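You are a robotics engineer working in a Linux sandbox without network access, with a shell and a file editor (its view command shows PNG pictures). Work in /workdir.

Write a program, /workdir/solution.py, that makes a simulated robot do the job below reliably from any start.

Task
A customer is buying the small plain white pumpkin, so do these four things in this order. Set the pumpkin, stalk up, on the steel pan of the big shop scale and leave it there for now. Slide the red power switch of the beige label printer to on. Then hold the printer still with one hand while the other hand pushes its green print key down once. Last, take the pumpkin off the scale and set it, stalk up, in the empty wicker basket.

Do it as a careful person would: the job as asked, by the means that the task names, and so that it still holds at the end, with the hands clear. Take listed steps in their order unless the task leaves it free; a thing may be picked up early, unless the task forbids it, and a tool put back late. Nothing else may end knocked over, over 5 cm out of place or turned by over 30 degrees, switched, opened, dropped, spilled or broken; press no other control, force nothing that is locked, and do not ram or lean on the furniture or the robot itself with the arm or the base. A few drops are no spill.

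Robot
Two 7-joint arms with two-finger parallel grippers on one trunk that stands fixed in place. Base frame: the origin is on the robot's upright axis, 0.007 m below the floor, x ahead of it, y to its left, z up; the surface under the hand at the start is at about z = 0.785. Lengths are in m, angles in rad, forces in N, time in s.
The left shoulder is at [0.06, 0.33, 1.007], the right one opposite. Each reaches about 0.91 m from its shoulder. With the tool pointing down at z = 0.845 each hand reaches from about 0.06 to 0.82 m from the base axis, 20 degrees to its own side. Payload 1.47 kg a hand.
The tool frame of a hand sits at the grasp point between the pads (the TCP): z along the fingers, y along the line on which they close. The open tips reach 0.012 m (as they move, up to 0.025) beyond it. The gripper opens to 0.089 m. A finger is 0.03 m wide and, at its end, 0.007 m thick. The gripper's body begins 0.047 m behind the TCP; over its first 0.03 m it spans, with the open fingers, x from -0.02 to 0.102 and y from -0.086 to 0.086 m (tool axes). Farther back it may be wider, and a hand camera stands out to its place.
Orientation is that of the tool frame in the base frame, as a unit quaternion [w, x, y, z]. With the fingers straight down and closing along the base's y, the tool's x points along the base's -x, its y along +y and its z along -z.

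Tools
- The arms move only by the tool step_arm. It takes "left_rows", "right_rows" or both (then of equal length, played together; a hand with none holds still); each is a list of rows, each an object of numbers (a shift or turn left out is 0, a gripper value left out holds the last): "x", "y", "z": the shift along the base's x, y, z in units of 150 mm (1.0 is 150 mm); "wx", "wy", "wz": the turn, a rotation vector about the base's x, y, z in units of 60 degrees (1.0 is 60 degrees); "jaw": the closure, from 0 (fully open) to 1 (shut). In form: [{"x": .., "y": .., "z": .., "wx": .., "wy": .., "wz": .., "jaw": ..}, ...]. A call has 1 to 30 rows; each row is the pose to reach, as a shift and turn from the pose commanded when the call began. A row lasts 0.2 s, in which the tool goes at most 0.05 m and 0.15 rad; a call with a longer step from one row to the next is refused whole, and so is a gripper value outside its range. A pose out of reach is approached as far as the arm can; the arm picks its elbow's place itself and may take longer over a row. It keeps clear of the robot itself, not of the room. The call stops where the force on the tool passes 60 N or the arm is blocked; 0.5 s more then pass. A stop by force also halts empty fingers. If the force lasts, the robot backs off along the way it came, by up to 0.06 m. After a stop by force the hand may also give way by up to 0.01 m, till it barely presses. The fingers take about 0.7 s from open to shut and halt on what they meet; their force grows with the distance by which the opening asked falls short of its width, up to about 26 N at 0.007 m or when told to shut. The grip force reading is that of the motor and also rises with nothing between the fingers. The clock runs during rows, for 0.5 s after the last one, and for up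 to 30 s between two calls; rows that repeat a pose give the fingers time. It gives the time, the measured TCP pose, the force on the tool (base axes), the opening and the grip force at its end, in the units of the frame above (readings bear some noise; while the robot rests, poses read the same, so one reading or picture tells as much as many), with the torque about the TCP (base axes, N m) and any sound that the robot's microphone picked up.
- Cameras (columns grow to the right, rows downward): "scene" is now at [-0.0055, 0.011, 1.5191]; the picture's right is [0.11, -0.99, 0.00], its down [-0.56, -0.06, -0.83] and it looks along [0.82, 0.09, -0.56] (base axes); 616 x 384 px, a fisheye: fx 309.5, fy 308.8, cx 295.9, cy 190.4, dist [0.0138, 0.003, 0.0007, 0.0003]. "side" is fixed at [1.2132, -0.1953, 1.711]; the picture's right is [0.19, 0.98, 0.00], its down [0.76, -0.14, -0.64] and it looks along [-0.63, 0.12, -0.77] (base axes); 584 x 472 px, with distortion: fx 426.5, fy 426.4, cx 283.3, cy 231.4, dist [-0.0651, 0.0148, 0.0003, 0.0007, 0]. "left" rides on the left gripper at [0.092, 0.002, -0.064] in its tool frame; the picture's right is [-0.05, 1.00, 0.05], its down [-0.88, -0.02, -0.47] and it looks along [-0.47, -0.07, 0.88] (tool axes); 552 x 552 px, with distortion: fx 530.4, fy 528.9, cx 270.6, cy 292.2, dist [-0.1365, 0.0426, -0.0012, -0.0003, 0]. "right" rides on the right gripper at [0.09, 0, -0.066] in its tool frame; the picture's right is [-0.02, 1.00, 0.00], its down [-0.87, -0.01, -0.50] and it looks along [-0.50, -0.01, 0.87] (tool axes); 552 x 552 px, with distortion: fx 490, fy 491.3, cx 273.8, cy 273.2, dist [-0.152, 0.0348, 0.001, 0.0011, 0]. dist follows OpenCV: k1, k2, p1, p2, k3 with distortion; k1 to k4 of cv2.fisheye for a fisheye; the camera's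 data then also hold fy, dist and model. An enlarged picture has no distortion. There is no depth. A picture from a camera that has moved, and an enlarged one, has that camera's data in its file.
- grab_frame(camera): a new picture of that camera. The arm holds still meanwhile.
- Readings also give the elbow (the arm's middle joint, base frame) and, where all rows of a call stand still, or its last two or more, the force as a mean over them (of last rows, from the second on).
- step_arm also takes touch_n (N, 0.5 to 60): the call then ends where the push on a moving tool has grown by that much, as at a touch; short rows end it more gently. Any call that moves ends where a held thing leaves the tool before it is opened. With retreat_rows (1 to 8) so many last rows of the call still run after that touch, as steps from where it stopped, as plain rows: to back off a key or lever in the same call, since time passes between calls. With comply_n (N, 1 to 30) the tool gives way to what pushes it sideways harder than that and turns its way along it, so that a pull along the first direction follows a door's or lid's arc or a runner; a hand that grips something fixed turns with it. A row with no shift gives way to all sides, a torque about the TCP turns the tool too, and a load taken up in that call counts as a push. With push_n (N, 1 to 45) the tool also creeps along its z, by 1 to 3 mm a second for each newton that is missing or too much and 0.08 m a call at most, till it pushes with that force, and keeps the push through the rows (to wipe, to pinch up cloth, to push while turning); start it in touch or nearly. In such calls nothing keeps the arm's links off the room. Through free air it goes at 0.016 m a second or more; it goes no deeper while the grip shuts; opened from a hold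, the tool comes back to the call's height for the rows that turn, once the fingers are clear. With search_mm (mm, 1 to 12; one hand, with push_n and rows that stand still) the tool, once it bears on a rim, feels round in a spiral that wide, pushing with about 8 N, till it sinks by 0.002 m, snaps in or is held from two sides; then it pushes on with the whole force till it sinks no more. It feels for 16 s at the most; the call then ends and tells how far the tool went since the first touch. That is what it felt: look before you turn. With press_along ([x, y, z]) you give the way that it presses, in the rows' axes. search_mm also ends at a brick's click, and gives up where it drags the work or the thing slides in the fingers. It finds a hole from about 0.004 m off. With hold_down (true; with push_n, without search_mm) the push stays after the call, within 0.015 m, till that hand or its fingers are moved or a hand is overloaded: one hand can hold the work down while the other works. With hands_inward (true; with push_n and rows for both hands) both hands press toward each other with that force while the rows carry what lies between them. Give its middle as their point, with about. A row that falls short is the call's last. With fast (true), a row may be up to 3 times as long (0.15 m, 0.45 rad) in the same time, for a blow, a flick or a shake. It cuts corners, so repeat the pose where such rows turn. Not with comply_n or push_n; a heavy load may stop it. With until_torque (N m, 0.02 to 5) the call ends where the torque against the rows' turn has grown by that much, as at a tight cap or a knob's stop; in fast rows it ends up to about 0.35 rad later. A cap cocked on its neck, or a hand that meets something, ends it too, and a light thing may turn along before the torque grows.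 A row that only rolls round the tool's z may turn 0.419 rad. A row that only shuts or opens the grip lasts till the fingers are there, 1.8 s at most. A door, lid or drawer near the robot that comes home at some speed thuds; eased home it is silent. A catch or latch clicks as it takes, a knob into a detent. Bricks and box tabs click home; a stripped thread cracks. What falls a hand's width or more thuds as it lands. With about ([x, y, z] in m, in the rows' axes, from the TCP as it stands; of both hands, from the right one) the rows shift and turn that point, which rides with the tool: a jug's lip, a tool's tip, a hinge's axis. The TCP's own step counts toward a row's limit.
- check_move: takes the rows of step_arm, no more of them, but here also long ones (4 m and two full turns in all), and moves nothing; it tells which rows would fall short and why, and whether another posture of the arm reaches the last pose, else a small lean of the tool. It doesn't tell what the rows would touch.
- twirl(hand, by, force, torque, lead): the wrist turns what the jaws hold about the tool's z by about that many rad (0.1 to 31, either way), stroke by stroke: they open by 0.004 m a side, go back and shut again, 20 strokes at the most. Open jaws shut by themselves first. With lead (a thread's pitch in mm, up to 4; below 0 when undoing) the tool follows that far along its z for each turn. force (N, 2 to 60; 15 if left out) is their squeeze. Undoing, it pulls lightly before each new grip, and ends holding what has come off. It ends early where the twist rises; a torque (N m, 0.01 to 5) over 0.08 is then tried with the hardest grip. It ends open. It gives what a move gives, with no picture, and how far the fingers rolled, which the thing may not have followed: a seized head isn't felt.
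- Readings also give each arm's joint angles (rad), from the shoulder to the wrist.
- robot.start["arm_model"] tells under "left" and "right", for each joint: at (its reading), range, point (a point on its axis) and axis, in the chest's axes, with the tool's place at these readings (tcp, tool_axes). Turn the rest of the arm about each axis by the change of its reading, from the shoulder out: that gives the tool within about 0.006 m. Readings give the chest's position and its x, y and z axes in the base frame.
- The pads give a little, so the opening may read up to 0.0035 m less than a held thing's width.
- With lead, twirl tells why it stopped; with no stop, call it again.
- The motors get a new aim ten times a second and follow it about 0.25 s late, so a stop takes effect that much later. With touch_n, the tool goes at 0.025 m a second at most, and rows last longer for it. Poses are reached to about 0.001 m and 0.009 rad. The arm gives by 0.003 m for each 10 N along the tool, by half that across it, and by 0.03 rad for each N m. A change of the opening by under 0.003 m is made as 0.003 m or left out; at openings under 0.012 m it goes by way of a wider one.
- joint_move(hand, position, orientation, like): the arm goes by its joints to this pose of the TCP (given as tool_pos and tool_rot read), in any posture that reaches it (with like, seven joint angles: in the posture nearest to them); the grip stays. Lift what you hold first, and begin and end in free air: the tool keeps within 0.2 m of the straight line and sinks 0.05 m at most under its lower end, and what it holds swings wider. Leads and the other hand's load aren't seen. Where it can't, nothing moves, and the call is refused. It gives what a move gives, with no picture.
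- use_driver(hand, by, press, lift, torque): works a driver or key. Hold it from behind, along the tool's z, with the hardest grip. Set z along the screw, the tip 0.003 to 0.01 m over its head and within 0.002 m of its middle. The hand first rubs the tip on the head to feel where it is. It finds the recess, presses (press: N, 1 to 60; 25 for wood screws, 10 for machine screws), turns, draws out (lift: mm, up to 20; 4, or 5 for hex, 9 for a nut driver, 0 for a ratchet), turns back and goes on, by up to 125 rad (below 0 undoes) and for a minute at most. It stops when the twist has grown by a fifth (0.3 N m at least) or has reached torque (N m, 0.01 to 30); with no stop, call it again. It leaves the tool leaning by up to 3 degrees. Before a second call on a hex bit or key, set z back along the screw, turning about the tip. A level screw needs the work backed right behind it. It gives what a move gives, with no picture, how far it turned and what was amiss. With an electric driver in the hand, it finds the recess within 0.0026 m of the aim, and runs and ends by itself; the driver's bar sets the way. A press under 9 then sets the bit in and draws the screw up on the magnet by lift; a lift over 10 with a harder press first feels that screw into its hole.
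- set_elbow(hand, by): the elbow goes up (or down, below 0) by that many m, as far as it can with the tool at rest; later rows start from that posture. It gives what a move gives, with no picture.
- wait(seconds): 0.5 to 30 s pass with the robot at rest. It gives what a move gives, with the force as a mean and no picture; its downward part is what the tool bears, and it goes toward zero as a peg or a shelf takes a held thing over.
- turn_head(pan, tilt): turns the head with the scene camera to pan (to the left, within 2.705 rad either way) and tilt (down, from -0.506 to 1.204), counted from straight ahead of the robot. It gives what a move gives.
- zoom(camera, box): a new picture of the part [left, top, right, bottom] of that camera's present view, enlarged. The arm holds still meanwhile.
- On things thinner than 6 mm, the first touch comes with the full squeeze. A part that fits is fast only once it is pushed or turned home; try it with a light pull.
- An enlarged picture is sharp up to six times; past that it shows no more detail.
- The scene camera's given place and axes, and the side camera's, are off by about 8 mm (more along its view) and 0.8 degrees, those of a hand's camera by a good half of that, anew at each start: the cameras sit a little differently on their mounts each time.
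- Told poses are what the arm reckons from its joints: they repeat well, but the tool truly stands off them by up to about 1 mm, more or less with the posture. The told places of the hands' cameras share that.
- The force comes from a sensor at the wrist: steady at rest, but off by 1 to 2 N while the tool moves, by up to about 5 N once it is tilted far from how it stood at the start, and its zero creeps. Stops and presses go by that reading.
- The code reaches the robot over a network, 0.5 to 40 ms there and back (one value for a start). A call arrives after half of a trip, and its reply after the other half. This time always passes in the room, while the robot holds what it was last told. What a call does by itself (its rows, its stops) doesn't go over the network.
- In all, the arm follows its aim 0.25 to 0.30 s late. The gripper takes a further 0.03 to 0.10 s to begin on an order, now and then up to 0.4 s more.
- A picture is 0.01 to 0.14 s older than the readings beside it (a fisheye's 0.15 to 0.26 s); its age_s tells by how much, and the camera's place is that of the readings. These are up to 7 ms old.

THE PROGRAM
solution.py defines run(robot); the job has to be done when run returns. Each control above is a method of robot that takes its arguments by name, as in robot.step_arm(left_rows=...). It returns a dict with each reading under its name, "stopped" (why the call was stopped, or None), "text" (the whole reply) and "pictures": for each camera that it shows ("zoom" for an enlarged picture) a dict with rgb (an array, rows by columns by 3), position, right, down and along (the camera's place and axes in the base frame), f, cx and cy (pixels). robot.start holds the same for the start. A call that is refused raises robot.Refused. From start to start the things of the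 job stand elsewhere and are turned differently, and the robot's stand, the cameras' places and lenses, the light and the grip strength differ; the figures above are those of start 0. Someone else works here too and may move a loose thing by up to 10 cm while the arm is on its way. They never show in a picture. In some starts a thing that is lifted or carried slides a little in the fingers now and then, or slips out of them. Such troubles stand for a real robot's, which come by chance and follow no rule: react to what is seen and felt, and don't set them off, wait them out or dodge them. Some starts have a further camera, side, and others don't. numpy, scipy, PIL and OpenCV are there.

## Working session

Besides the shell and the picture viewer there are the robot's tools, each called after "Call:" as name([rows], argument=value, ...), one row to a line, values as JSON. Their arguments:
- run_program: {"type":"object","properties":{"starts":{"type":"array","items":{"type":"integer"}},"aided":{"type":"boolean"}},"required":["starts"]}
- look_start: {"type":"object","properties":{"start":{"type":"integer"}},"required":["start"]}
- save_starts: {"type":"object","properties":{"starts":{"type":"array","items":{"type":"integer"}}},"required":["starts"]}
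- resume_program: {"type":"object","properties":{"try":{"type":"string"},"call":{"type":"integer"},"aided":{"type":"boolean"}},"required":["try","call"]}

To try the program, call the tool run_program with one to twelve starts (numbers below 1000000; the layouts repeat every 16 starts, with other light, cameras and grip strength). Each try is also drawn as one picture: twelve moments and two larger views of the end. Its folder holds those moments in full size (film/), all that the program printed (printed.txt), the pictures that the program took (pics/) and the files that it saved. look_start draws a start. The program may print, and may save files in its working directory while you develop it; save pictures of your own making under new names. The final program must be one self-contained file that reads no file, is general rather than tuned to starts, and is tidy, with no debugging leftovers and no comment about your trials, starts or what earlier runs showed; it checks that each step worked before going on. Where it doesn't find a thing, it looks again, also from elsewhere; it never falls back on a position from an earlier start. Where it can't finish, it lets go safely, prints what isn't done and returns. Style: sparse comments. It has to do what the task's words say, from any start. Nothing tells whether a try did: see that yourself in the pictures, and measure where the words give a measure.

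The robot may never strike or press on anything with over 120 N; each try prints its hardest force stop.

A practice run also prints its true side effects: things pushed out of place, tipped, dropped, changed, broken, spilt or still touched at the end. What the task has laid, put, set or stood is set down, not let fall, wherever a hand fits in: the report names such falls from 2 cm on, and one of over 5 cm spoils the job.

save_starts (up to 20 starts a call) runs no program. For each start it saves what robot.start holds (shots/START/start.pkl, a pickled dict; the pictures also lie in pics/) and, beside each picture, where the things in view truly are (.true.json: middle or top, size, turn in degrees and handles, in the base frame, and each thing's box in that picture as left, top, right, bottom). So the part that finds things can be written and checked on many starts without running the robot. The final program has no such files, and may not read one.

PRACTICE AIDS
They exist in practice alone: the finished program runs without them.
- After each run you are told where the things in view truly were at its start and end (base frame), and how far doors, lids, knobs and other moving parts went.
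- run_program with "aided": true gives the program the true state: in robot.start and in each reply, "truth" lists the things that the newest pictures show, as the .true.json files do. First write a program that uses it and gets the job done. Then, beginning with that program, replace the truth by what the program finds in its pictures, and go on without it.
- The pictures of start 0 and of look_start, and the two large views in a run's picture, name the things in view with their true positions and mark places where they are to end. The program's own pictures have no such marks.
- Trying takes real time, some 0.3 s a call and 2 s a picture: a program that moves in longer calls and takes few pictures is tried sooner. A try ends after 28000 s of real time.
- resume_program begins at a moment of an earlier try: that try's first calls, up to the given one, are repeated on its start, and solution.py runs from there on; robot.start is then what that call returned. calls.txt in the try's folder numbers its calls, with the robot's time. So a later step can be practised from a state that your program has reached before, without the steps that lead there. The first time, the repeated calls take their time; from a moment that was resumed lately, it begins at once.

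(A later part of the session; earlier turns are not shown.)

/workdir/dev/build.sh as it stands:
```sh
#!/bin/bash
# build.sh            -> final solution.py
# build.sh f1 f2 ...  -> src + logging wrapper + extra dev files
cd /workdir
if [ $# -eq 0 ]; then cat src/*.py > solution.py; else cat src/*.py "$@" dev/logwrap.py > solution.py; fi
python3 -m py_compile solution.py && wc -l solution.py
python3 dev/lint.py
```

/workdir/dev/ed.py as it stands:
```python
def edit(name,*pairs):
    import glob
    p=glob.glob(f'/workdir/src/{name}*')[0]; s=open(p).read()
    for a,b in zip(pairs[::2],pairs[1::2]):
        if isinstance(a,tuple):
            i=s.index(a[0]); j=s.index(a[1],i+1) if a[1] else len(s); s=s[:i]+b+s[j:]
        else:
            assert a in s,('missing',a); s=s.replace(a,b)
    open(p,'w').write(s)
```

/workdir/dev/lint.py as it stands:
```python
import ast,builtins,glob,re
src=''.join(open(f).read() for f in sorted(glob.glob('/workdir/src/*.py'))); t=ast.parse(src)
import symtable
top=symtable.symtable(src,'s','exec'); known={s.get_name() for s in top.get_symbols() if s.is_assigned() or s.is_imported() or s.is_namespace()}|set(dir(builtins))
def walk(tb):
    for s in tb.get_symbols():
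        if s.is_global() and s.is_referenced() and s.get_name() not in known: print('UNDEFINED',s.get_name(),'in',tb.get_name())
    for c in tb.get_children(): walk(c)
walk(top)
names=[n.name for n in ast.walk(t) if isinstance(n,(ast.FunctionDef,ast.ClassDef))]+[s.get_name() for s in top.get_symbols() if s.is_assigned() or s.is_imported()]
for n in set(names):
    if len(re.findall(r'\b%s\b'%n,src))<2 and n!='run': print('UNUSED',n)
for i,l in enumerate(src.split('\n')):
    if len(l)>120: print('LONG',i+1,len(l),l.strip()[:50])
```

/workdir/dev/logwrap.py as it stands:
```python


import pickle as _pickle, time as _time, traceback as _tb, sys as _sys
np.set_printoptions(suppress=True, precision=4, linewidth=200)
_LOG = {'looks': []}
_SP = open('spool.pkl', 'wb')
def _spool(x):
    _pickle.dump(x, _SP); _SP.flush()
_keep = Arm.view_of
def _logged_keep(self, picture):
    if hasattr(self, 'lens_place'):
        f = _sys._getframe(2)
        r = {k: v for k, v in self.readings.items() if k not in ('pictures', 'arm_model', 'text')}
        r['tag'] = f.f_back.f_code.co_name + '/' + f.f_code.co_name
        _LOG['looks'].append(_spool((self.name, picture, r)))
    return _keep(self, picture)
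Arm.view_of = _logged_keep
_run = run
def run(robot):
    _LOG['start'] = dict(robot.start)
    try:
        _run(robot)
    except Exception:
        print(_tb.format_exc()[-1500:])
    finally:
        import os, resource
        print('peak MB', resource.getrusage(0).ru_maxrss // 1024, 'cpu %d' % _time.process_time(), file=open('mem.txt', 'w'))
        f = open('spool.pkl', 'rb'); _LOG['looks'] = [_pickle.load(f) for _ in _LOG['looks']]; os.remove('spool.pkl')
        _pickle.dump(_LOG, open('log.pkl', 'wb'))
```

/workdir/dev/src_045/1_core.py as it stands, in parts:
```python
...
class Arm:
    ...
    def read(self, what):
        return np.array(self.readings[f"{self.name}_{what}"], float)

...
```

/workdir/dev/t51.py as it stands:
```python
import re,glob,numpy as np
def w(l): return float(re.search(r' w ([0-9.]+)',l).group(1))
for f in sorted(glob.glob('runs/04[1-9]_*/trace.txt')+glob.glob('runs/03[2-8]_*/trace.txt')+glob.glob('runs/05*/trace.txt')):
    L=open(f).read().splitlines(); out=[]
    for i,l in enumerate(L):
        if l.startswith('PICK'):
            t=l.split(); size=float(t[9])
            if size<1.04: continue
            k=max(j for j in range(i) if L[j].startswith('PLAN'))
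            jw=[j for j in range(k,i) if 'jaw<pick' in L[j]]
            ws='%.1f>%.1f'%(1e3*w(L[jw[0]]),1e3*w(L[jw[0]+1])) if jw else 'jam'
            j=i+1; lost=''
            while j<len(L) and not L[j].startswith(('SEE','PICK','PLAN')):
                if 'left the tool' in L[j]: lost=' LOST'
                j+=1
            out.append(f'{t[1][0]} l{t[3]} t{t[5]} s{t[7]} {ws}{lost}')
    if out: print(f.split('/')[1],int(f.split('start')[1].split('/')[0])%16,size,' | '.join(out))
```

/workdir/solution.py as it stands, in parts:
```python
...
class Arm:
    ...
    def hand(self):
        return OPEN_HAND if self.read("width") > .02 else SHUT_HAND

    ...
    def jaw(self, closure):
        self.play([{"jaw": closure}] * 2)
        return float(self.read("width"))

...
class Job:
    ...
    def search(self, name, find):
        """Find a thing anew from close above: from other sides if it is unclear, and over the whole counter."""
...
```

```bash
cd /workdir && python3 dev/t51.py | grep ^049; python3 - <<'E'
import glob
for f in sorted(glob.glob('runs/049_*/trace.txt')):
    L=open(f).read().splitlines()
    print(f.split('/')[1],'rocks',sum(('release<' in x and x.split()[3] in('12','13','14','15') and 'set_down' not in x) for x in L),'lost',sum('left the tool' in x for x in L),'picks',[x.split()[1][0]+x.split()[3] for x in L if x.startswith('PICK')])
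E
grep -n "PICK\|PLAN\|SEE\|left the t\|FOREARM\|UNREA" runs/049_start376558/trace.txt | cut -c1-170
```

```text
049_start10022 rocks 0 lost 1 picks ['F26', 'T26', 'T26']
049_start148825 rocks 0 lost 0 picks ['T30', 'T30']
049_start155327 rocks 0 lost 0 picks ['T26', 'T26']
049_start305655 rocks 0 lost 0 picks ['T26', 'T26']
049_start341305 rocks 0 lost 0 picks ['T30', 'F30', 'F30', 'F30', 'F30', 'F30', 'T30']
049_start376558 rocks 0 lost 3 picks ['T26', 'T26', 'F16', 'F30', 'T30']
049_start381678 rocks 0 lost 0 picks ['T26', 'T26']
049_start452944 rocks 0 lost 0 picks ['T26', 'T26']
049_start512009 rocks 0 lost 1 picks ['T30', 'T30', 'T30']
049_start733017 rocks 0 lost 0 picks ['T30', 'T30']
22:SEE pumpkin [ 0.5097 -0.3271  0.7895] t0 yaw 84 size 1.038 fit 1.00
30:PLAN right lean 26 tilt 31 grasp [ 0.5147 -0.3269  0.8262] side 1 to [ 0.7956 -0.2531  0.9338] endtilt 31 top 0.982
40:PICK True lean 26 tilt 31 side 1 size 1.038 w/s 0.0836 off(tool) [  3.5   6.3 -10.8] grip 23.9
69:SEE pumpkin [ 0.7927 -0.2576  0.8975] t0 yaw 145 size 1.038 fit 0.98
72:SEE printer [ 0.2748 -0.1431  0.7895] yaw 123.3 size 1.031 fit 1.74 switch -0.015624999999999471
127:SEE printer [ 0.2744 -0.1414  0.7895] yaw 124.3 size 1.030 fit 1.75 switch 0.9843750000000013
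130:SEE printer [ 0.2741 -0.1414  0.7895] yaw 124.2 size 1.031 fit 1.74 switch 0.9843750000000013
176:SEE pumpkin [ 0.7925 -0.2576  0.8976] t0 yaw 145 size 1.038 fit 0.91
179:PLAN right lean 26 tilt 27 grasp [ 0.7942 -0.2549  0.9329] side 1 to [0.38   0.293  0.8338] endtilt 27 top 0.994
189:PICK True lean 26 tilt 27 side 1 size 1.038 w/s 0.0839 off(tool) [ 2.2  6.5 -8.2] grip 23.4
196: 401.8 r steady_force<tare 4  p [0.381  0.2934 0.877 ] F [-0.1 -0.2  3.9] w 0.0432 oF [ 0.  0. -0.] j3 0.9  STOP stopped in row 1 (right hand): the held thing left th
197: 403.2 r steady_force<load 4  p [0.3802 0.2939 0.8772] F [0.1 0.3 1. ] w 0.0 oF [0. 0. 0.] j3 0.9  STOP stopped in row 2 (right hand): the held thing left the tool; t
213:SEE pumpkin [0.4206 0.3159 0.796 ] t16 yaw -132 size 1.038 fit 0.88
216:SEE pumpkin [0.4202 0.3156 0.7959] t17 yaw -133 size 1.038 fit 0.82
229:FOREARM right come_up 11 0.021 -> 0.019 True
230:PLAN right lean 16 tilt 34 grasp [0.4164 0.3169 0.8357] side 1 to [0.3794 0.293  0.8365] endtilt 16 top 0.981
239: 496.9 r steady_force<load 4  p [0.4164 0.3177 0.8513] F [-0.3  1.2  0.9] w 0.0745 oF [ 0. -0.  0.] j3 2.8  STOP stopped in row 2 (right hand): the held thing left th
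247:PICK False lean 16 tilt 34 side 1 size 1.038 w/s 0.0857 off(tool) [   5.5    8.  -103.9] grip 0.1
254:SEE pumpkin [0.425  0.3323 0.7975] t0 yaw -132 size 1.038 fit 0.89
260:FOREARM right come_up 25 0.010 -> 0.010 True
261:PLAN right lean 30 tilt 39 grasp [0.4246 0.3267 0.8383] side -1 to [0.3372 0.2962 0.8394] endtilt 39 top 0.984
282:PICK False lean 30 tilt 39 side -1 size 1.038 w/s 0.0857 off(tool) [ 13.3  -1.9 -96.2] grip 0.1
289:SEE pumpkin [0.423  0.3294 0.7975] t0 yaw -134 size 1.038 fit 0.92
295:PLAN right lean 30 tilt 34 grasp [0.4235 0.3236 0.8369] side -1 to [0.3371 0.2972 0.838 ] endtilt 34 top 0.982
305:PICK True lean 30 tilt 34 side -1 size 1.038 w/s 0.0826 off(tool) [  3.8  -7.3 -10.4] grip 23.7
332:SEE pumpkin [0.3311 0.2941 0.7974] t0 yaw -30 size 1.038 fit 0.89Traceback (most recent call last):
  File "/workdir/dev/t51.py", line 9, in <module>
    k=max(j for j in range(i) if L[j].startswith('PLAN'))
ValueError: max() iterable argument is empty
```

```bash
cd /workdir && sed -i "s#runs/04\[1-9\]_#runs/04[1-79]_#" dev/t51.py && python3 dev/t51.py | grep ^049; f=runs/049_start341305/trace.txt; grep -n "PICK\|PLAN\|SEE pump" $f | cut -c1-150; n=$(grep -n "PLAN" $f | sed -n 2p | cut -d: -f1); sed -n "$n,$((n+10))p" $f | cut -c1-160;  n=$(grep -n "PLAN" $f | sed -n 1p | cut -d: -f1); sed -n "$n,$((n+10))p" $f | cut -c1-160
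```

```text
049_start148825 9 1.054 T l30 t30 s-1 88.0>88.0 | T l30 t30 s1 87.2>87.2
049_start341305 9 1.06 T l30 t30 s-1 87.6>87.6 | F l30 t30 s1 86.5>81.2 | F l30 t30 s1 86.0>81.2 | F l30 t30 s1 87.2>81.7 | F l30 t30 s1 87.6>81.2 | F l30 t30 s1 86.7>81.7 | T l30 t30 s1 86.7>81.7
049_start512009 9 1.055 T l30 t30 s-1 88.0>88.0 LOST | T l30 t30 s-1 87.7>87.7 | T l30 t31 s1 87.2>87.2
049_start733017 9 1.06 T l30 t30 s-1 88.0>88.0 | T l30 t30 s1 88.0>88.0
22:SEE pumpkin [ 0.4093 -0.1396  0.8063] t0 yaw -167 size 1.060 fit 0.96
35:PLAN left lean 30 tilt 30 grasp [ 0.4085 -0.1397  0.8422] side -1 to [0.7911 0.0518 0.9508] endtilt 30 top 0.997
45:PICK True lean 30 tilt 30 side -1 size 1.060 w/s 0.0827 off(tool) [ -0.7  -8.2 -14.1] grip 27.9
72:SEE pumpkin [0.7883 0.0537 0.9155] t0 yaw 164 size 1.060 fit 0.99
178:SEE pumpkin [0.7883 0.0534 0.916 ] t0 yaw 164 size 1.060 fit 0.98
186:PLAN left lean 30 tilt 30 grasp [0.7875 0.0538 0.9519] side 1 to [0.3381 0.5017 0.8516] endtilt 30 top 1.016
205:PICK False lean 30 tilt 30 side 1 size 1.060 w/s 0.0838 off(tool) [  0.3   3.6 -94.8] grip 0.0
209:SEE pumpkin [0.7873 0.0545 0.9161] t0 yaw 164 size 1.060 fit 0.98
217:PLAN left lean 30 tilt 30 grasp [0.7866 0.0548 0.952 ] side 1 to [0.3381 0.5017 0.8516] endtilt 30 top 1.016
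238:PICK False lean 30 tilt 30 side 1 size 1.060 w/s 0.0838 off(tool) [ -0.4   2.8 -95.4] grip 0.0
242:SEE pumpkin [0.7865 0.0562 0.9159] t0 yaw 165 size 1.060 fit 0.98
250:PLAN left lean 30 tilt 30 grasp [0.7858 0.0565 0.9518] side 1 to [0.3381 0.5017 0.8516] endtilt 30 top 1.016
269:PICK False lean 30 tilt 30 side 1 size 1.060 w/s 0.0838 off(tool) [ -0.8   4.2 -96.9] grip 0.1
273:SEE pumpkin [0.7856 0.0572 0.916 ] t0 yaw 164 size 1.060 fit 0.98
281:PLAN left lean 30 tilt 30 grasp [0.7849 0.0575 0.9519] side 1 to [0.3381 0.5017 0.8516] endtilt 30 top 1.016
300:PICK False lean 30 tilt 30 side 1 size 1.060 w/s 0.0838 off(tool) [ -0.3   5.7 -95.9] grip 0.1
304:SEE pumpkin [0.7868 0.0577 0.9158] t0 yaw 165 size 1.060 fit 0.98
312:PLAN left lean 30 tilt 30 grasp [0.786  0.058  0.9516] side 1 to [0.3381 0.5017 0.8516] endtilt 30 top 1.016
331:PICK False lean 30 tilt 30 side 1 size 1.060 w/s 0.0838 off(tool) [  0.7   3.6 -97. ] grip 0.1
335:SEE pumpkin [0.7867 0.0585 0.9158] t0 yaw 164 size 1.060 fit 0.98
343:PLAN left lean 30 tilt 30 grasp [0.7859 0.0588 0.9517] side 1 to [0.3381 0.5017 0.8516] endtilt 30 top 1.016
353:PICK True lean 30 tilt 30 side 1 size 1.060 w/s 0.0771 off(tool) [-0.3  6.7 -6.8] grip 27.7
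375:SEE pumpkin [0.3397 0.5004 0.8155] t0 yaw 106 size 1.060 fit 0.84
PLAN left lean 30 tilt 30 grasp [0.7875 0.0538 0.9519] side 1 to [0.3381 0.5017 0.8516] endtilt 30 top 1.016
 406.8 l jaw<bring_pumpkin 2  p [0.7465 0.0719 1.0298] F [ 0.2 -1.1  1.6] w 0.0888 oF [-0.  0.  0.] j3 -0.3  
 408.1 l steady_force<tare 4  p [0.7465 0.072  1.0297] F [ 0.3 -1.1  1.5] w 0.0888 oF [-0.  0.  0.] j3 -0.3  
 409.9 l pick<bring_pumpkin 6 {'touch_n': 4} p [0.7601 0.0652 1.0043] F [ 0.  -1.1  1.7] w 0.0888 oF [-0.  0.  0.] j3 -0.3  
STANDS pumpkin True
 413.6 l pick<bring_pumpkin 11 {'touch_n': 5} p [0.7795 0.0573 0.967 ] F [ 0.1 -0.9  1.6] w 0.0888 oF [-0.  0.  0.] j3 -0.2  
 418.0 l pick<bring_pumpkin 19 {'touch_n': 6} p [0.789  0.053  0.9518] F [-1.3 -1.5  6.7] w 0.0892 oF [-0.  0.  0.] j3 -0.2  
 419.6 l jaw<pick 2  p [0.7892 0.0532 0.9525] F [-1.7 -0.4  7.6] w 0.0865 oF [-0.  0.  0.] j3 -0.2  
 421.3 l pick<bring_pumpkin 3  p [0.7901 0.0528 0.961 ] F [ 0.2 -1.2 -0.8] w 0.0812 oF [-0. -0.  0.] j3 -0.2  
 422.6 l steady_force<load 4  p [0.7901 0.0527 0.9614] F [ 0.2 -1.1 -0.9] w 0.0812 oF [-0. -0.  0.] j3 -0.2  
 424.5 l set_down<pick 21 {'touch_n': 2} p [0.79   0.0527 0.9593] F [ 0.3 -1.1  1.8] w 0.0812 oF [-0. -0.  0.] j3 -0.2  TOUCH
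PLAN left lean 30 tilt 30 grasp [ 0.4085 -0.1397  0.8422] side -1 to [0.7911 0.0518 0.9508] endtilt 30 top 0.997
 142.9 l jaw<bring_pumpkin 2  p [ 0.364  -0.1434  0.9202] F [-0.2 -0.4  1.4] w 0.0888 oF [-0.  0.  0.] j3 1.9  
 144.2 l steady_force<tare 4  p [ 0.364  -0.1434  0.9201] F [-0.3 -0.5  1.5] w 0.0888 oF [-0.  0.  0.] j3 1.9  
 145.9 l pick<bring_pumpkin 6 {'touch_n': 4} p [ 0.3786 -0.1433  0.8938] F [-0.5 -0.6  1.7] w 0.0888 oF [-0.  0.  0.] j3 1.9  
STANDS pumpkin True
 149.7 l pick<bring_pumpkin 11 {'touch_n': 5} p [ 0.3994 -0.1414  0.8572] F [-0.5 -0.8  1.6] w 0.0888 oF [-0.  0.  0.] j3 2.0  
 153.8 l pick<bring_pumpkin 19 {'touch_n': 6} p [ 0.4091 -0.1398  0.8438] F [ 0.  -0.4  2.9] w 0.0888 oF [-0.  0.  0.] j3 2.1  TOUCH
 155.4 l jaw<pick 2  p [ 0.4084 -0.1402  0.8446] F [-0.3  0.1  4.3] w 0.0876 oF [-0.  0.  0.] j3 2.1  
 156.5 l pick<bring_pumpkin 3  p [ 0.4084 -0.139   0.8586] F [-0.3 -0.6 -0.7] w 0.0876 oF [-0.  0.  0.] j3 2.0  
 157.9 l steady_force<load 4  p [ 0.4085 -0.139   0.8585] F [-0.3 -0.5 -0.7] w 0.0876 oF [-0.  0.  0.] j3 2.0  
PICK True lean 30 tilt 30 side -1 size 1.060 w/s 0.0827 off(tool) [ -0.7  -8.2 -14.1] grip 27.9
```

```bash
cd /workdir/dev && python3 - <<'E'
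from ed import edit
edit('4', "26: .0842, 30: .0835,", "26: .0842, 28: .0836,")
E
cd /workdir; dev/build.sh dev/trace.py
```

```text
1679 solution.py
```

Call:
run_program(starts=[341305,557385,620009,911033,400014,702222])

```text
start 341305: the program ran to its end; ended at 550 s after 321 calls; force stops 0; side effects: none; picture: runs/050_start341305/film.png
truly, at the start (base frame, m): white pumpkin middle [0.408, -0.143, 0.84], turned -166.0 degrees; shop scale pan top [0.834, -0.017, 0.918], turned -93.0 degrees; power switch of the label printer middle [0.269, 0.068, 0.896], slid to 0.0 (shut 0.0, open 0.017); label printer middle [0.284, 0.133, 0.846], turned 32.0 degrees; print key middle [0.336, 0.11, 0.895], slid to -0.0 (shut 0.0, open 0.004); basket top [0.37, 0.529, 0.815], turned -93.0 degrees; lid of the label printer middle [0.255, 0.18, 0.891], turned to -0.0 degrees (shut 0.0, open 105.0)
truly, at the end (base frame, m): white pumpkin middle [0.344, 0.533, 0.848], turned -32.0 degrees; shop scale pan top [0.834, -0.017, 0.918], turned -93.0 degrees; power switch of the label printer middle [0.283, 0.077, 0.896], slid to 0.0169 (shut 0.0, open 0.017); label printer middle [0.284, 0.133, 0.846], turned 32.0 degrees; print key middle [0.336, 0.11, 0.895], slid to -0.0 (shut 0.0, open 0.004); basket top [0.37, 0.529, 0.815], turned -93.0 degrees; wicker basket middle [0.37, 0.529, 0.87], turned -93.0 degrees
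truly, parts that move: power switch of the label printer slides from 0 (shut) to 17 (open) mm: 0 at the start, 0 to 16.9 on the way, 16.9 at the end; print key slides from 0 (shut) to 4 (open) mm: -0 at the start, -0 to 4.2 on the way, -0 at the end; lid of the label printer turns from 0 (shut) to 105 (open) degrees: -0 at the start, -0 to -0 on the way, -0 at the end; shop scale tare button slides from 0 (shut) to 2 (open) mm: -0 at the start, -0 to -0 on the way, -0 at the end; lid of the ink pad turns from 0 (shut) to 180 (open) degrees: 180 at the start, 180 to 180 on the way, 180 at the end
Done.

start 557385: the program ran to its end; ended at 500 s after 305 calls; force stops 0; side effects: none; picture: runs/050_start557385/film.png
truly, at the start (base frame, m): white pumpkin middle [0.408, -0.143, 0.84], turned -166.0 degrees; shop scale pan top [0.834, -0.017, 0.918], turned -93.0 degrees; power switch of the label printer middle [0.269, 0.068, 0.896], slid to 0.0 (shut 0.0, open 0.017); label printer middle [0.284, 0.133, 0.846], turned 32.0 degrees; print key middle [0.336, 0.11, 0.895], slid to -0.0 (shut 0.0, open 0.004); basket top [0.37, 0.529, 0.815], turned -93.0 degrees; lid of the label printer middle [0.255, 0.18, 0.891], turned to -0.0 degrees (shut 0.0, open 105.0); shop scale tare button middle [0.658, -0.071, 0.875], slid to -0.0 (shut 0.0, open 0.002); order card middle [0.551, 0.135, 0.807], turned -104.0 degrees; wicker basket middle [0.37, 0.529, 0.87], turned -93.0 degrees; rubber stamp middle [0.544, 0.42, 0.848], turned -61.0 degrees
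truly, at the end (base frame, m): white pumpkin middle [0.347, 0.529, 0.848], turned -32.0 degrees; shop scale pan top [0.834, -0.017, 0.918], turned -93.0 degrees; power switch of the label printer middle [0.289, 0.078, 0.896], slid to 0.0169 (shut 0.0, open 0.017); label printer middle [0.289, 0.134, 0.846], turned 33.0 degrees; print key middle [0.341, 0.112, 0.895], slid to -0.0 (shut 0.0, open 0.004); basket top [0.37, 0.529, 0.815], turned -93.0 degrees; wicker basket middle [0.37, 0.529, 0.87], turned -93.0 degrees
truly, parts that move: power switch of the label printer slides from 0 (shut) to 17 (open) mm: 0 at the start, 0 to 16.9 on the way, 16.9 at the end; print key slides from 0 (shut) to 4 (open) mm: -0 at the start, -0 to 4.2 on the way, -0 at the end; lid of the label printer turns from 0 (shut) to 105 (open) degrees: -0 at the start, -0 to -0 on the way, -0 at the end; shop scale tare button slides from 0 (shut) to 2 (open) mm: -0 at the start, -0 to -0 on the way, -0 at the end; lid of the ink pad turns from 0 (shut) to 180 (open) degrees: 180 at the start, 180 to 180 on the way, 180 at the end
Done.

start 620009: the program ran to its end; ended at 553 s after 325 calls; force stops 0; side effects: none; picture: runs/050_start620009/film.png
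truly, at the start (base frame, m): white pumpkin middle [0.408, -0.143, 0.84], turned -166.0 degrees; shop scale pan top [0.834, -0.017, 0.918], turned -93.0 degrees; power switch of the label printer middle [0.269, 0.068, 0.896], slid to 0.0 (shut 0.0, open 0.017); label printer middle [0.284, 0.133, 0.846], turned 32.0 degrees; print key middle [0.336, 0.11, 0.895], slid to -0.0 (shut 0.0, open 0.004); basket top [0.37, 0.53, 0.815], turned -93.0 degrees; lid of the label printer middle [0.255, 0.18, 0.891], turned to -0.0 degrees (shut 0.0, open 105.0)
truly, at the end (base frame, m): white pumpkin middle [0.351, 0.522, 0.848], turned -33.0 degrees; shop scale pan top [0.834, -0.017, 0.918], turned -93.0 degrees; power switch of the label printer middle [0.284, 0.077, 0.896], slid to 0.0169 (shut 0.0, open 0.017); label printer middle [0.285, 0.133, 0.846], turned 32.0 degrees; print key middle [0.336, 0.11, 0.895], slid to -0.0 (shut 0.0, open 0.004); basket top [0.37, 0.53, 0.815], turned -93.0 degrees; wicker basket middle [0.37, 0.53, 0.87], turned -93.0 degrees
truly, parts that move: power switch of the label printer slides from 0 (shut) to 17 (open) mm: 0 at the start, 0 to 16.9 on the way, 16.9 at the end; print key slides from 0 (shut) to 4 (open) mm: -0 at the start, -0 to 4.2 on the way, -0 at the end; lid of the label printer turns from 0 (shut) to 105 (open) degrees: -0 at the start, -0 to -0 on the way, -0 at the end; shop scale tare button slides from 0 (shut) to 2 (open) mm: -0 at the start, -0 to -0 on the way, -0 at the end; lid of the ink pad turns from 0 (shut) to 180 (open) degrees: 180 at the start, 180 to 180 on the way, 180 at the end
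Done.

start 911033: the program ran to its end; ended at 538 s after 310 calls; force stops 0; side effects: none; picture: runs/050_start911033/film.png
truly, at the start (base frame, m): white pumpkin middle [0.408, -0.143, 0.84], turned -166.0 degrees; shop scale pan top [0.834, -0.017, 0.918], turned -93.0 degrees; power switch of the label printer middle [0.269, 0.068, 0.896], slid to 0.0 (shut 0.0, open 0.017); label printer middle [0.284, 0.133, 0.846], turned 32.0 degrees; print key middle [0.336, 0.11, 0.895], slid to -0.0 (shut 0.0, open 0.004); basket top [0.37, 0.53, 0.815], turned -93.0 degrees; lid of the label printer middle [0.255, 0.18, 0.891], turned to -0.0 degrees (shut 0.0, open 105.0); shop scale tare button middle [0.658, -0.071, 0.875], slid to -0.0 (shut 0.0, open 0.002); order card middle [0.551, 0.135, 0.807], turned -104.0 degrees
truly, at the end (base frame, m): white pumpkin middle [0.347, 0.524, 0.848], turned -28.0 degrees; shop scale pan top [0.834, -0.017, 0.918], turned -93.0 degrees; power switch of the label printer middle [0.287, 0.078, 0.896], slid to 0.0169 (shut 0.0, open 0.017); label printer middle [0.287, 0.134, 0.846], turned 33.0 degrees; print key middle [0.339, 0.112, 0.895], slid to -0.0 (shut 0.0, open 0.004); basket top [0.37, 0.53, 0.815], turned -93.0 degrees; wicker basket middle [0.37, 0.53, 0.87], turned -93.0 degrees
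truly, parts that move: power switch of the label printer slides from 0 (shut) to 17 (open) mm: 0 at the start, 0 to 16.9 on the way, 16.9 at the end; print key slides from 0 (shut) to 4 (open) mm: -0 at the start, -0 to 4.2 on the way, -0 at the end; lid of the label printer turns from 0 (shut) to 105 (open) degrees: -0 at the start, -0 to -0 on the way, -0 at the end; shop scale tare button slides from 0 (shut) to 2 (open) mm: -0 at the start, -0 to -0 on the way, -0 at the end; lid of the ink pad turns from 0 (shut) to 180 (open) degrees: 180 at the start, 180 to 180 on the way, 180 at the end
Done.

start 400014: the program ran to its end; ended at 452 s after 269 calls; force stops 0; side effects: none; picture: runs/050_start400014/film.png
truly, at the start (base frame, m): white pumpkin middle [0.507, -0.325, 0.822], turned 84.0 degrees; shop scale pan top [0.797, -0.26, 0.898], turned -95.0 degrees; power switch of the label printer middle [0.339, -0.156, 0.876], slid to 0.0 (shut 0.0, open 0.017); label printer middle [0.275, -0.143, 0.828], turned 123.0 degrees; print key middle [0.296, -0.092, 0.875], slid to -0.0 (shut 0.0, open 0.004); basket top [0.359, 0.291, 0.797], turned -95.0 degrees; lid of the label printer middle [0.229, -0.173, 0.872], turned to -0.0 degrees (shut 0.0, open 105.0); flask cup middle [0.514, -0.513, 1.029], turned 91.0 degrees; rubber stamp middle [0.53, 0.172, 0.83], turned -52.0 degrees; wicker basket middle [0.359, 0.291, 0.851], turned -95.0 degrees; ink pad middle [0.54, 0.038, 0.796], turned -59.0 degrees
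truly, at the end (base frame, m): white pumpkin middle [0.383, 0.286, 0.83], turned -146.0 degrees; shop scale pan top [0.797, -0.26, 0.898], turned -95.0 degrees; power switch of the label printer middle [0.328, -0.139, 0.876], slid to 0.0166 (shut 0.0, open 0.017); label printer middle [0.273, -0.14, 0.828], turned 124.0 degrees; print key middle [0.293, -0.088, 0.875], slid to -0.0 (shut 0.0, open 0.004); basket top [0.359, 0.291, 0.797], turned -95.0 degrees; flask cup middle [0.514, -0.513, 1.029], turned 91.0 degrees; vacuum flask middle [0.514, -0.513, 0.92], turned 91.0 degrees; onion squash middle [0.316, -0.505, 0.857], turned -107.0 degrees
truly, parts that move: power switch of the label printer slides from 0 (shut) to 17 (open) mm: 0 at the start, 0 to 16.6 on the way, 16.6 at the end; print key slides from 0 (shut) to 4 (open) mm: -0 at the start, -0 to 4.1 on the way, -0 at the end; lid of the label printer turns from 0 (shut) to 105 (open) degrees: -0 at the start, -0 to -0 on the way, -0 at the end; shop scale tare button slides from 0 (shut) to 2 (open) mm: -0 at the start, -0 to -0 on the way, -0 at the end; lid of the ink pad turns from 0 (shut) to 180 (open) degrees: 180 at the start, 180 to 180 on the way, 180 at the end
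Done.

start 702222: the program ran to its end; ended at 472 s after 276 calls; force stops 0; side effects: none; picture: runs/050_start702222/film.png
truly, at the start (base frame, m): white pumpkin middle [0.507, -0.325, 0.822], turned 84.0 degrees; shop scale pan top [0.797, -0.26, 0.898], turned -95.0 degrees; power switch of the label printer middle [0.339, -0.156, 0.876], slid to 0.0 (shut 0.0, open 0.017); label printer middle [0.275, -0.143, 0.828], turned 123.0 degrees; print key middle [0.296, -0.092, 0.875], slid to -0.0 (shut 0.0, open 0.004); basket top [0.359, 0.291, 0.797], turned -95.0 degrees; lid of the label printer middle [0.229, -0.173, 0.872], turned to -0.0 degrees (shut 0.0, open 105.0); flask cup middle [0.514, -0.513, 1.029], turned 91.0 degrees; ink pad middle [0.54, 0.038, 0.796], turned -59.0 degrees; order card middle [0.524, -0.102, 0.789], turned -106.0 degrees; rubber stamp middle [0.53, 0.172, 0.83], turned -52.0 degrees; onion squash middle [0.316, -0.505, 0.857], turned -107.0 degrees; lid of the ink pad middle [0.605, 0.076, 0.791], turned to 180.0 degrees (shut 0.0, open 180.0); vacuum flask middle [0.514, -0.513, 0.92], turned 91.0 degrees
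truly, at the end (base frame, m): white pumpkin middle [0.384, 0.285, 0.83], turned -141.0 degrees; shop scale pan top [0.797, -0.26, 0.898], turned -95.0 degrees; power switch of the label printer middle [0.328, -0.137, 0.876], slid to 0.0166 (shut 0.0, open 0.017); label printer middle [0.274, -0.139, 0.828], turned 125.0 degrees; print key middle [0.293, -0.087, 0.875], slid to -0.0 (shut 0.0, open 0.004); basket top [0.359, 0.291, 0.797], turned -95.0 degrees; flask cup middle [0.514, -0.513, 1.029], turned 91.0 degrees; vacuum flask middle [0.514, -0.513, 0.92], turned 91.0 degrees; onion squash middle [0.316, -0.505, 0.857], turned -107.0 degrees
truly, parts that move: power switch of the label printer slides from 0 (shut) to 17 (open) mm: 0 at the start, 0 to 16.6 on the way, 16.6 at the end; print key slides from 0 (shut) to 4 (open) mm: -0 at the start, -0 to 4.1 on the way, -0 at the end; lid of the label printer turns from 0 (shut) to 105 (open) degrees: -0 at the start, -0 to -0 on the way, -0 at the end; lid of the ink pad turns from 0 (shut) to 180 (open) degrees: 180 at the start, 180 to 180 on the way, 180 at the end; shop scale tare button slides from 0 (shut) to 2 (open) mm: -0 at the start, -0 to -0 on the way, -0 at the end
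Done.
```

```bash
cd /workdir && python3 dev/t51.py | grep ^050; cat > dev/t52.py <<'E'
import glob,sys
for f in sorted(glob.glob(f'runs/{sys.argv[1]}_*/trace.txt')):
    L=open(f).read().splitlines()
    print(f.split('/')[1],'rocks',sum(('release<' in x and x.split()[3] in('12','13','14','15') and 'set_down' not in x) for x in L),'lost',sum('left the tool' in x for x in L),'picks',[x.split()[1][0]+x.split()[3] for x in L if x.startswith('PICK')],'clicks',sum('heard: click' in x for x in L))
E
python3 dev/t52.py 050; grep -h "PLAN" runs/050_start{341305,620009}/trace.txt | cut -c1-150
```

```text
050_start341305 9 1.065 T l28 t32 s-1 87.6>87.6 LOST | T l28 t32 s-1 88.1>88.1 | T l28 t32 s-1 88.3>88.3
050_start557385 9 1.058 T l28 t32 s-1 88.0>88.0 | T l28 t32 s-1 87.6>87.6
050_start620009 9 1.058 T l28 t32 s-1 88.1>88.1 | F l28 t32 s-1 85.7>81.6 | T l28 t32 s-1 84.3>84.3
050_start911033 9 1.059 T l28 t32 s-1 88.0>88.0 LOST | T l28 t32 s-1 88.0>88.0 | T l28 t32 s-1 87.6>87.6
050_start341305 rocks 0 lost 1 picks ['T28', 'T28', 'T28'] clicks 1
050_start400014 rocks 0 lost 0 picks ['T28', 'T28'] clicks 1
050_start557385 rocks 0 lost 0 picks ['T28', 'T28'] clicks 1
050_start620009 rocks 0 lost 0 picks ['T28', 'F28', 'T28'] clicks 1
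050_start702222 rocks 0 lost 0 picks ['T28', 'T28'] clicks 1
050_start911033 rocks 0 lost 1 picks ['T28', 'T28', 'T28'] clicks 1
PLAN left lean 28 tilt 32 grasp [ 0.4081 -0.145   0.8442] side -1 to [0.7884 0.011  0.952 ] endtilt 32 top 0.998
PLAN left lean 28 tilt 32 grasp [ 0.4129 -0.1394  0.8442] side -1 to [0.7883 0.0111 0.952 ] endtilt 32 top 1.000
PLAN left lean 28 tilt 32 grasp [0.7848 0.0098 0.9528] side -1 to [0.3444 0.5352 0.8537] endtilt 32 top 1.017
PLAN left lean 28 tilt 32 grasp [ 0.4068 -0.1447  0.8452] side -1 to [0.7916 0.0208 0.9569] endtilt 32 top 1.002
PLAN left lean 28 tilt 32 grasp [0.7893 0.022  0.9548] side -1 to [0.347  0.5324 0.8546] endtilt 32 top 1.018
PLAN left lean 28 tilt 32 grasp [0.7967 0.0134 0.9548] side -1 to [0.347  0.5325 0.8546] endtilt 32 top 1.018
```

```bash
cd /workdir && for s in 341305 911033; do f=runs/050_start$s/trace.txt; n=$(grep -n "left the tool" $f | cut -d: -f1); sed -n "$((n-5)),$((n+1))p" $f | cut -c1-200; grep "SEE pump" $f | cut -c1-100; done; f=runs/050_start620009/trace.txt; grep "SEE pump" $f| cut -c1-100; for k in 2 3; do n=$(grep -n "PLAN" $f | sed -n ${k}p | cut -d: -f1); sed -n "$((n+5)),$((n+9))p" $f | cut -c1-160; done; f=runs/049_start512009/trace.txt; n=$(grep -n "left the tool" $f | cut -d: -f1); sed -n "$((n-3)),$((n))p" $f | cut -c1-200
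```

```text
 156.0 l pick<bring_pumpkin 20 {'touch_n': 6} p [ 0.4075 -0.1443  0.846 ] F [ 0.6 -1.6  3.5] w 0.0888 oF [-1.  0.  0.] j3 2.3  TOUCH
 157.7 l jaw<pick 2  p [ 0.4071 -0.1439  0.8465] F [-0.3 -0.3  4.9] w 0.0876 oF [-0.  0.  1.] j3 2.3  
 158.9 l pick<bring_pumpkin 3  p [ 0.407  -0.1442  0.8602] F [ 0.4 -1.  -0.4] w 0.0876 oF [-0.  0.  0.] j3 2.2  
 160.3 l steady_force<load 4  p [ 0.4071 -0.1442  0.8602] F [ 0.3 -1.  -0.4] w 0.0876 oF [-1.  0.  1.] j3 2.2  
PICK True lean 28 tilt 32 side -1 size 1.060 w/s 0.0827 off(tool) [  3.7  -6.7 -14.1] grip 27.6
 162.1 l carry<bring_pumpkin 3  p [ 0.4079 -0.1452  0.8801] F [ 0.1 -0.8  1.8] w 0.0637 oF [-1.  0.  1.] j3 2.2  STOP stopped in row 3 (left hand): the held thing left the tool; the commanded pose is 
 163.5 l jaw<carry 2  p [ 0.4078 -0.1453  0.8801] F [ 0.1 -1.   1.7] w 0.0888 oF [-1.  0.  0.] j3 2.2  
SEE pumpkin [ 0.4096 -0.14    0.8061] t0 yaw -167 size 1.060 fit 0.96
SEE pumpkin [ 0.4144 -0.1345  0.8061] t0 yaw -169 size 1.065 fit 0.95
SEE pumpkin [0.7861 0.015  0.9135] t0 yaw -165 size 1.065 fit 0.99
SEE pumpkin [0.7861 0.0147 0.9148] t0 yaw -166 size 1.065 fit 0.99
SEE pumpkin [0.3407 0.5302 0.8125] t0 yaw -32 size 1.065 fit 0.87
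 157.0 l pick<bring_pumpkin 3  p [ 0.4084 -0.1446  0.8574] F [-0.1  1.4 -2.7] w 0.088 oF [-0.  0. -0.] j3 2.3  
 158.3 l steady_force<load 4  p [ 0.4087 -0.1448  0.8577] F [ 0.1  1.5 -2.6] w 0.088 oF [-0. -0. -0.] j3 2.3  
PICK True lean 28 tilt 32 side -1 size 1.058 w/s 0.0831 off(tool) [ 3.4 -7.8 -9.8] grip 27.7
 159.7 l carry<bring_pumpkin 4  p [ 0.4065 -0.1449  0.8803] F [ 0.   1.6 -2.7] w 0.088 oF [-0. -0. -0.] j3 2.2  
 160.4 l carry<bring_pumpkin 1  p [ 0.4065 -0.1453  0.8796] F [ 0.   1.6 -2.3] w 0.088 oF [-0. -0. -0.] j3 2.2  
 162.1 l carry<bring_pumpkin 22  p [ 0.4596 -0.1218  0.894 ] F [ 0.1  1.8 -0.4] w 0.0216 oF [-0. -0.  0.] j3 2.2  STOP stopped in row 5 (left hand): the held thing left the tool; the commanded pose is
 163.7 l jaw<carry 2  p [ 0.4593 -0.1222  0.8942] F [ 0.   1.7 -0.2] w 0.0888 oF [-0. -0. -0.] j3 2.2  
SEE pumpkin [ 0.4081 -0.1398  0.8068] t0 yaw -167 size 1.058 fit 0.94
SEE pumpkin None
SEE pumpkin [ 0.4956 -0.0665  0.8068] t0 yaw 172 size 1.056 fit 0.87
SEE pumpkin [ 0.4959 -0.0664  0.8068] t0 yaw 172 size 1.059 fit 0.97
SEE pumpkin [0.7913 0.0622 0.9175] t0 yaw -159 size 1.059 fit 0.96
SEE pumpkin [0.7913 0.0622 0.9176] t0 yaw -159 size 1.059 fit 0.99
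SEE pumpkin [0.3437 0.5218 0.8151] t0 yaw -29 size 1.059 fit 0.87
SEE pumpkin [ 0.4083 -0.1397  0.8071] t0 yaw -166 size 1.058 fit 0.94
SEE pumpkin [0.7907 0.0272 0.9167] t0 yaw -166 size 1.058 fit 0.86
SEE pumpkin [0.7908 0.027  0.9167] t0 yaw -166 size 1.058 fit 0.87
SEE pumpkin [0.798  0.0184 0.9167] t0 yaw -165 size 1.058 fit 1.00
SEE pumpkin [0.3479 0.5192 0.8148] t0 yaw -33 size 1.058 fit 0.87
 448.7 l pick<bring_pumpkin 11 {'touch_n': 5} p [0.7809 0.0256 0.9695] F [-2.1  1.6 -0.4] w 0.0887 oF [1. 0. 0.] j3 0.1  
 453.3 l pick<bring_pumpkin 19 {'touch_n': 6} p [0.7908 0.0214 0.9554] F [-1.4  0.7  1.7] w 0.0887 oF [1. 0. 0.] j3 0.1  TOUCH
 454.4 l jaw<pick 2  p [0.7902 0.0222 0.9556] F [-2.   1.2  2.8] w 0.0857 oF [1. 0. 0.] j3 0.1  
 455.8 l pick<bring_pumpkin 3  p [0.79   0.0221 0.9684] F [-2.7  1.5 -0.6] w 0.0816 oF [1. 0. 0.] j3 0.1  
 457.2 l steady_force<load 4  p [0.7903 0.0222 0.9685] F [-2.5  1.5 -0.6] w 0.0816 oF [1. 0. 0.] j3 0.1  
 489.0 l pick<bring_pumpkin 11 {'touch_n': 5} p [0.7881 0.0183 0.97  ] F [-2.1  1.2 -0.7] w 0.0887 oF [1. 0. 0.] j3 0.1  
 493.6 l pick<bring_pumpkin 20 {'touch_n': 6} p [0.7996 0.0126 0.955 ] F [-0.7  2.3  3.7] w 0.0891 oF [ 1.  0. -0.] j3 0.1  
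 495.4 l jaw<pick 2  p [0.7993 0.0122 0.9553] F [-0.8  1.8  3.9] w 0.0843 oF [ 1.  0. -0.] j3 0.1  
 496.7 l pick<bring_pumpkin 3  p [0.7988 0.012  0.9646] F [-2.3  1.4 -2.8] w 0.0843 oF [ 1.  0. -0.] j3 0.1  
 498.1 l steady_force<load 4  p [0.7988 0.012  0.9651] F [-2.3  1.3 -2.7] w 0.0843 oF [1. 0. 0.] j3 0.1  
PICK True lean 30 tilt 30 side -1 size 1.054 w/s 0.0835 off(tool) [-0.5 -6.9 -8.1] grip 27.6
 160.8 l carry<bring_pumpkin 4  p [ 0.4093 -0.1396  0.8789] F [-1.9  1.5 -2.5] w 0.088 oF [0. 1. 0.] j3 2.0  
 161.6 l carry<bring_pumpkin 1  p [ 0.4094 -0.1398  0.8782] F [-1.8  1.5 -2.9] w 0.088 oF [ 0.  1. -0.] j3 2.0  
 165.5 l carry<bring_pumpkin 22  p [ 0.5943 -0.0422  0.9541] F [-1.7  2.1 -0.3] w 0.0 oF [0. 1. 0.] j3 2.2  STOP stopped in row 17 (left hand): the held thing left the tool; the commanded pose is now 
```

```bash
cd /workdir/dev && python3 - <<'E'
from ed import edit
edit('5', """        if not held:
            arm.jaw(0)
""", """        if not held:
            print("The pumpkin slipped out of the hand.")
            arm.jaw(0)
""")
E
cd /workdir; cp -r src dev/src_050; dev/build.sh; md5sum solution.py; python3 - <<'E'
import random, os, re
used={int(m.group(1)) for d in os.listdir('runs') if (m:=re.search(r'start(\d+)',d))}
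lay=list(range(16)); random.shuffle(lay)
out=[]
for l in lay:
    while True:
        s=random.randrange(100,62000)*16+l
        if s not in used and s not in out: break
    out.append(s)
print(out[:12],[s%16 for s in out[:12]]); print(out[12:],[s%16 for s in out[12:]])
E
```

```text
1585 solution.py
71a594bbe248f6aed44c204387dd988b  solution.py
[482632, 473293, 493447, 341753, 136678, 656170, 914357, 492208, 5060, 896482, 901964, 305838] [8, 13, 7, 9, 6, 10, 5, 0, 4, 2, 12, 14]
[172449, 113375, 456643, 703179] [1, 15, 3, 11]
```

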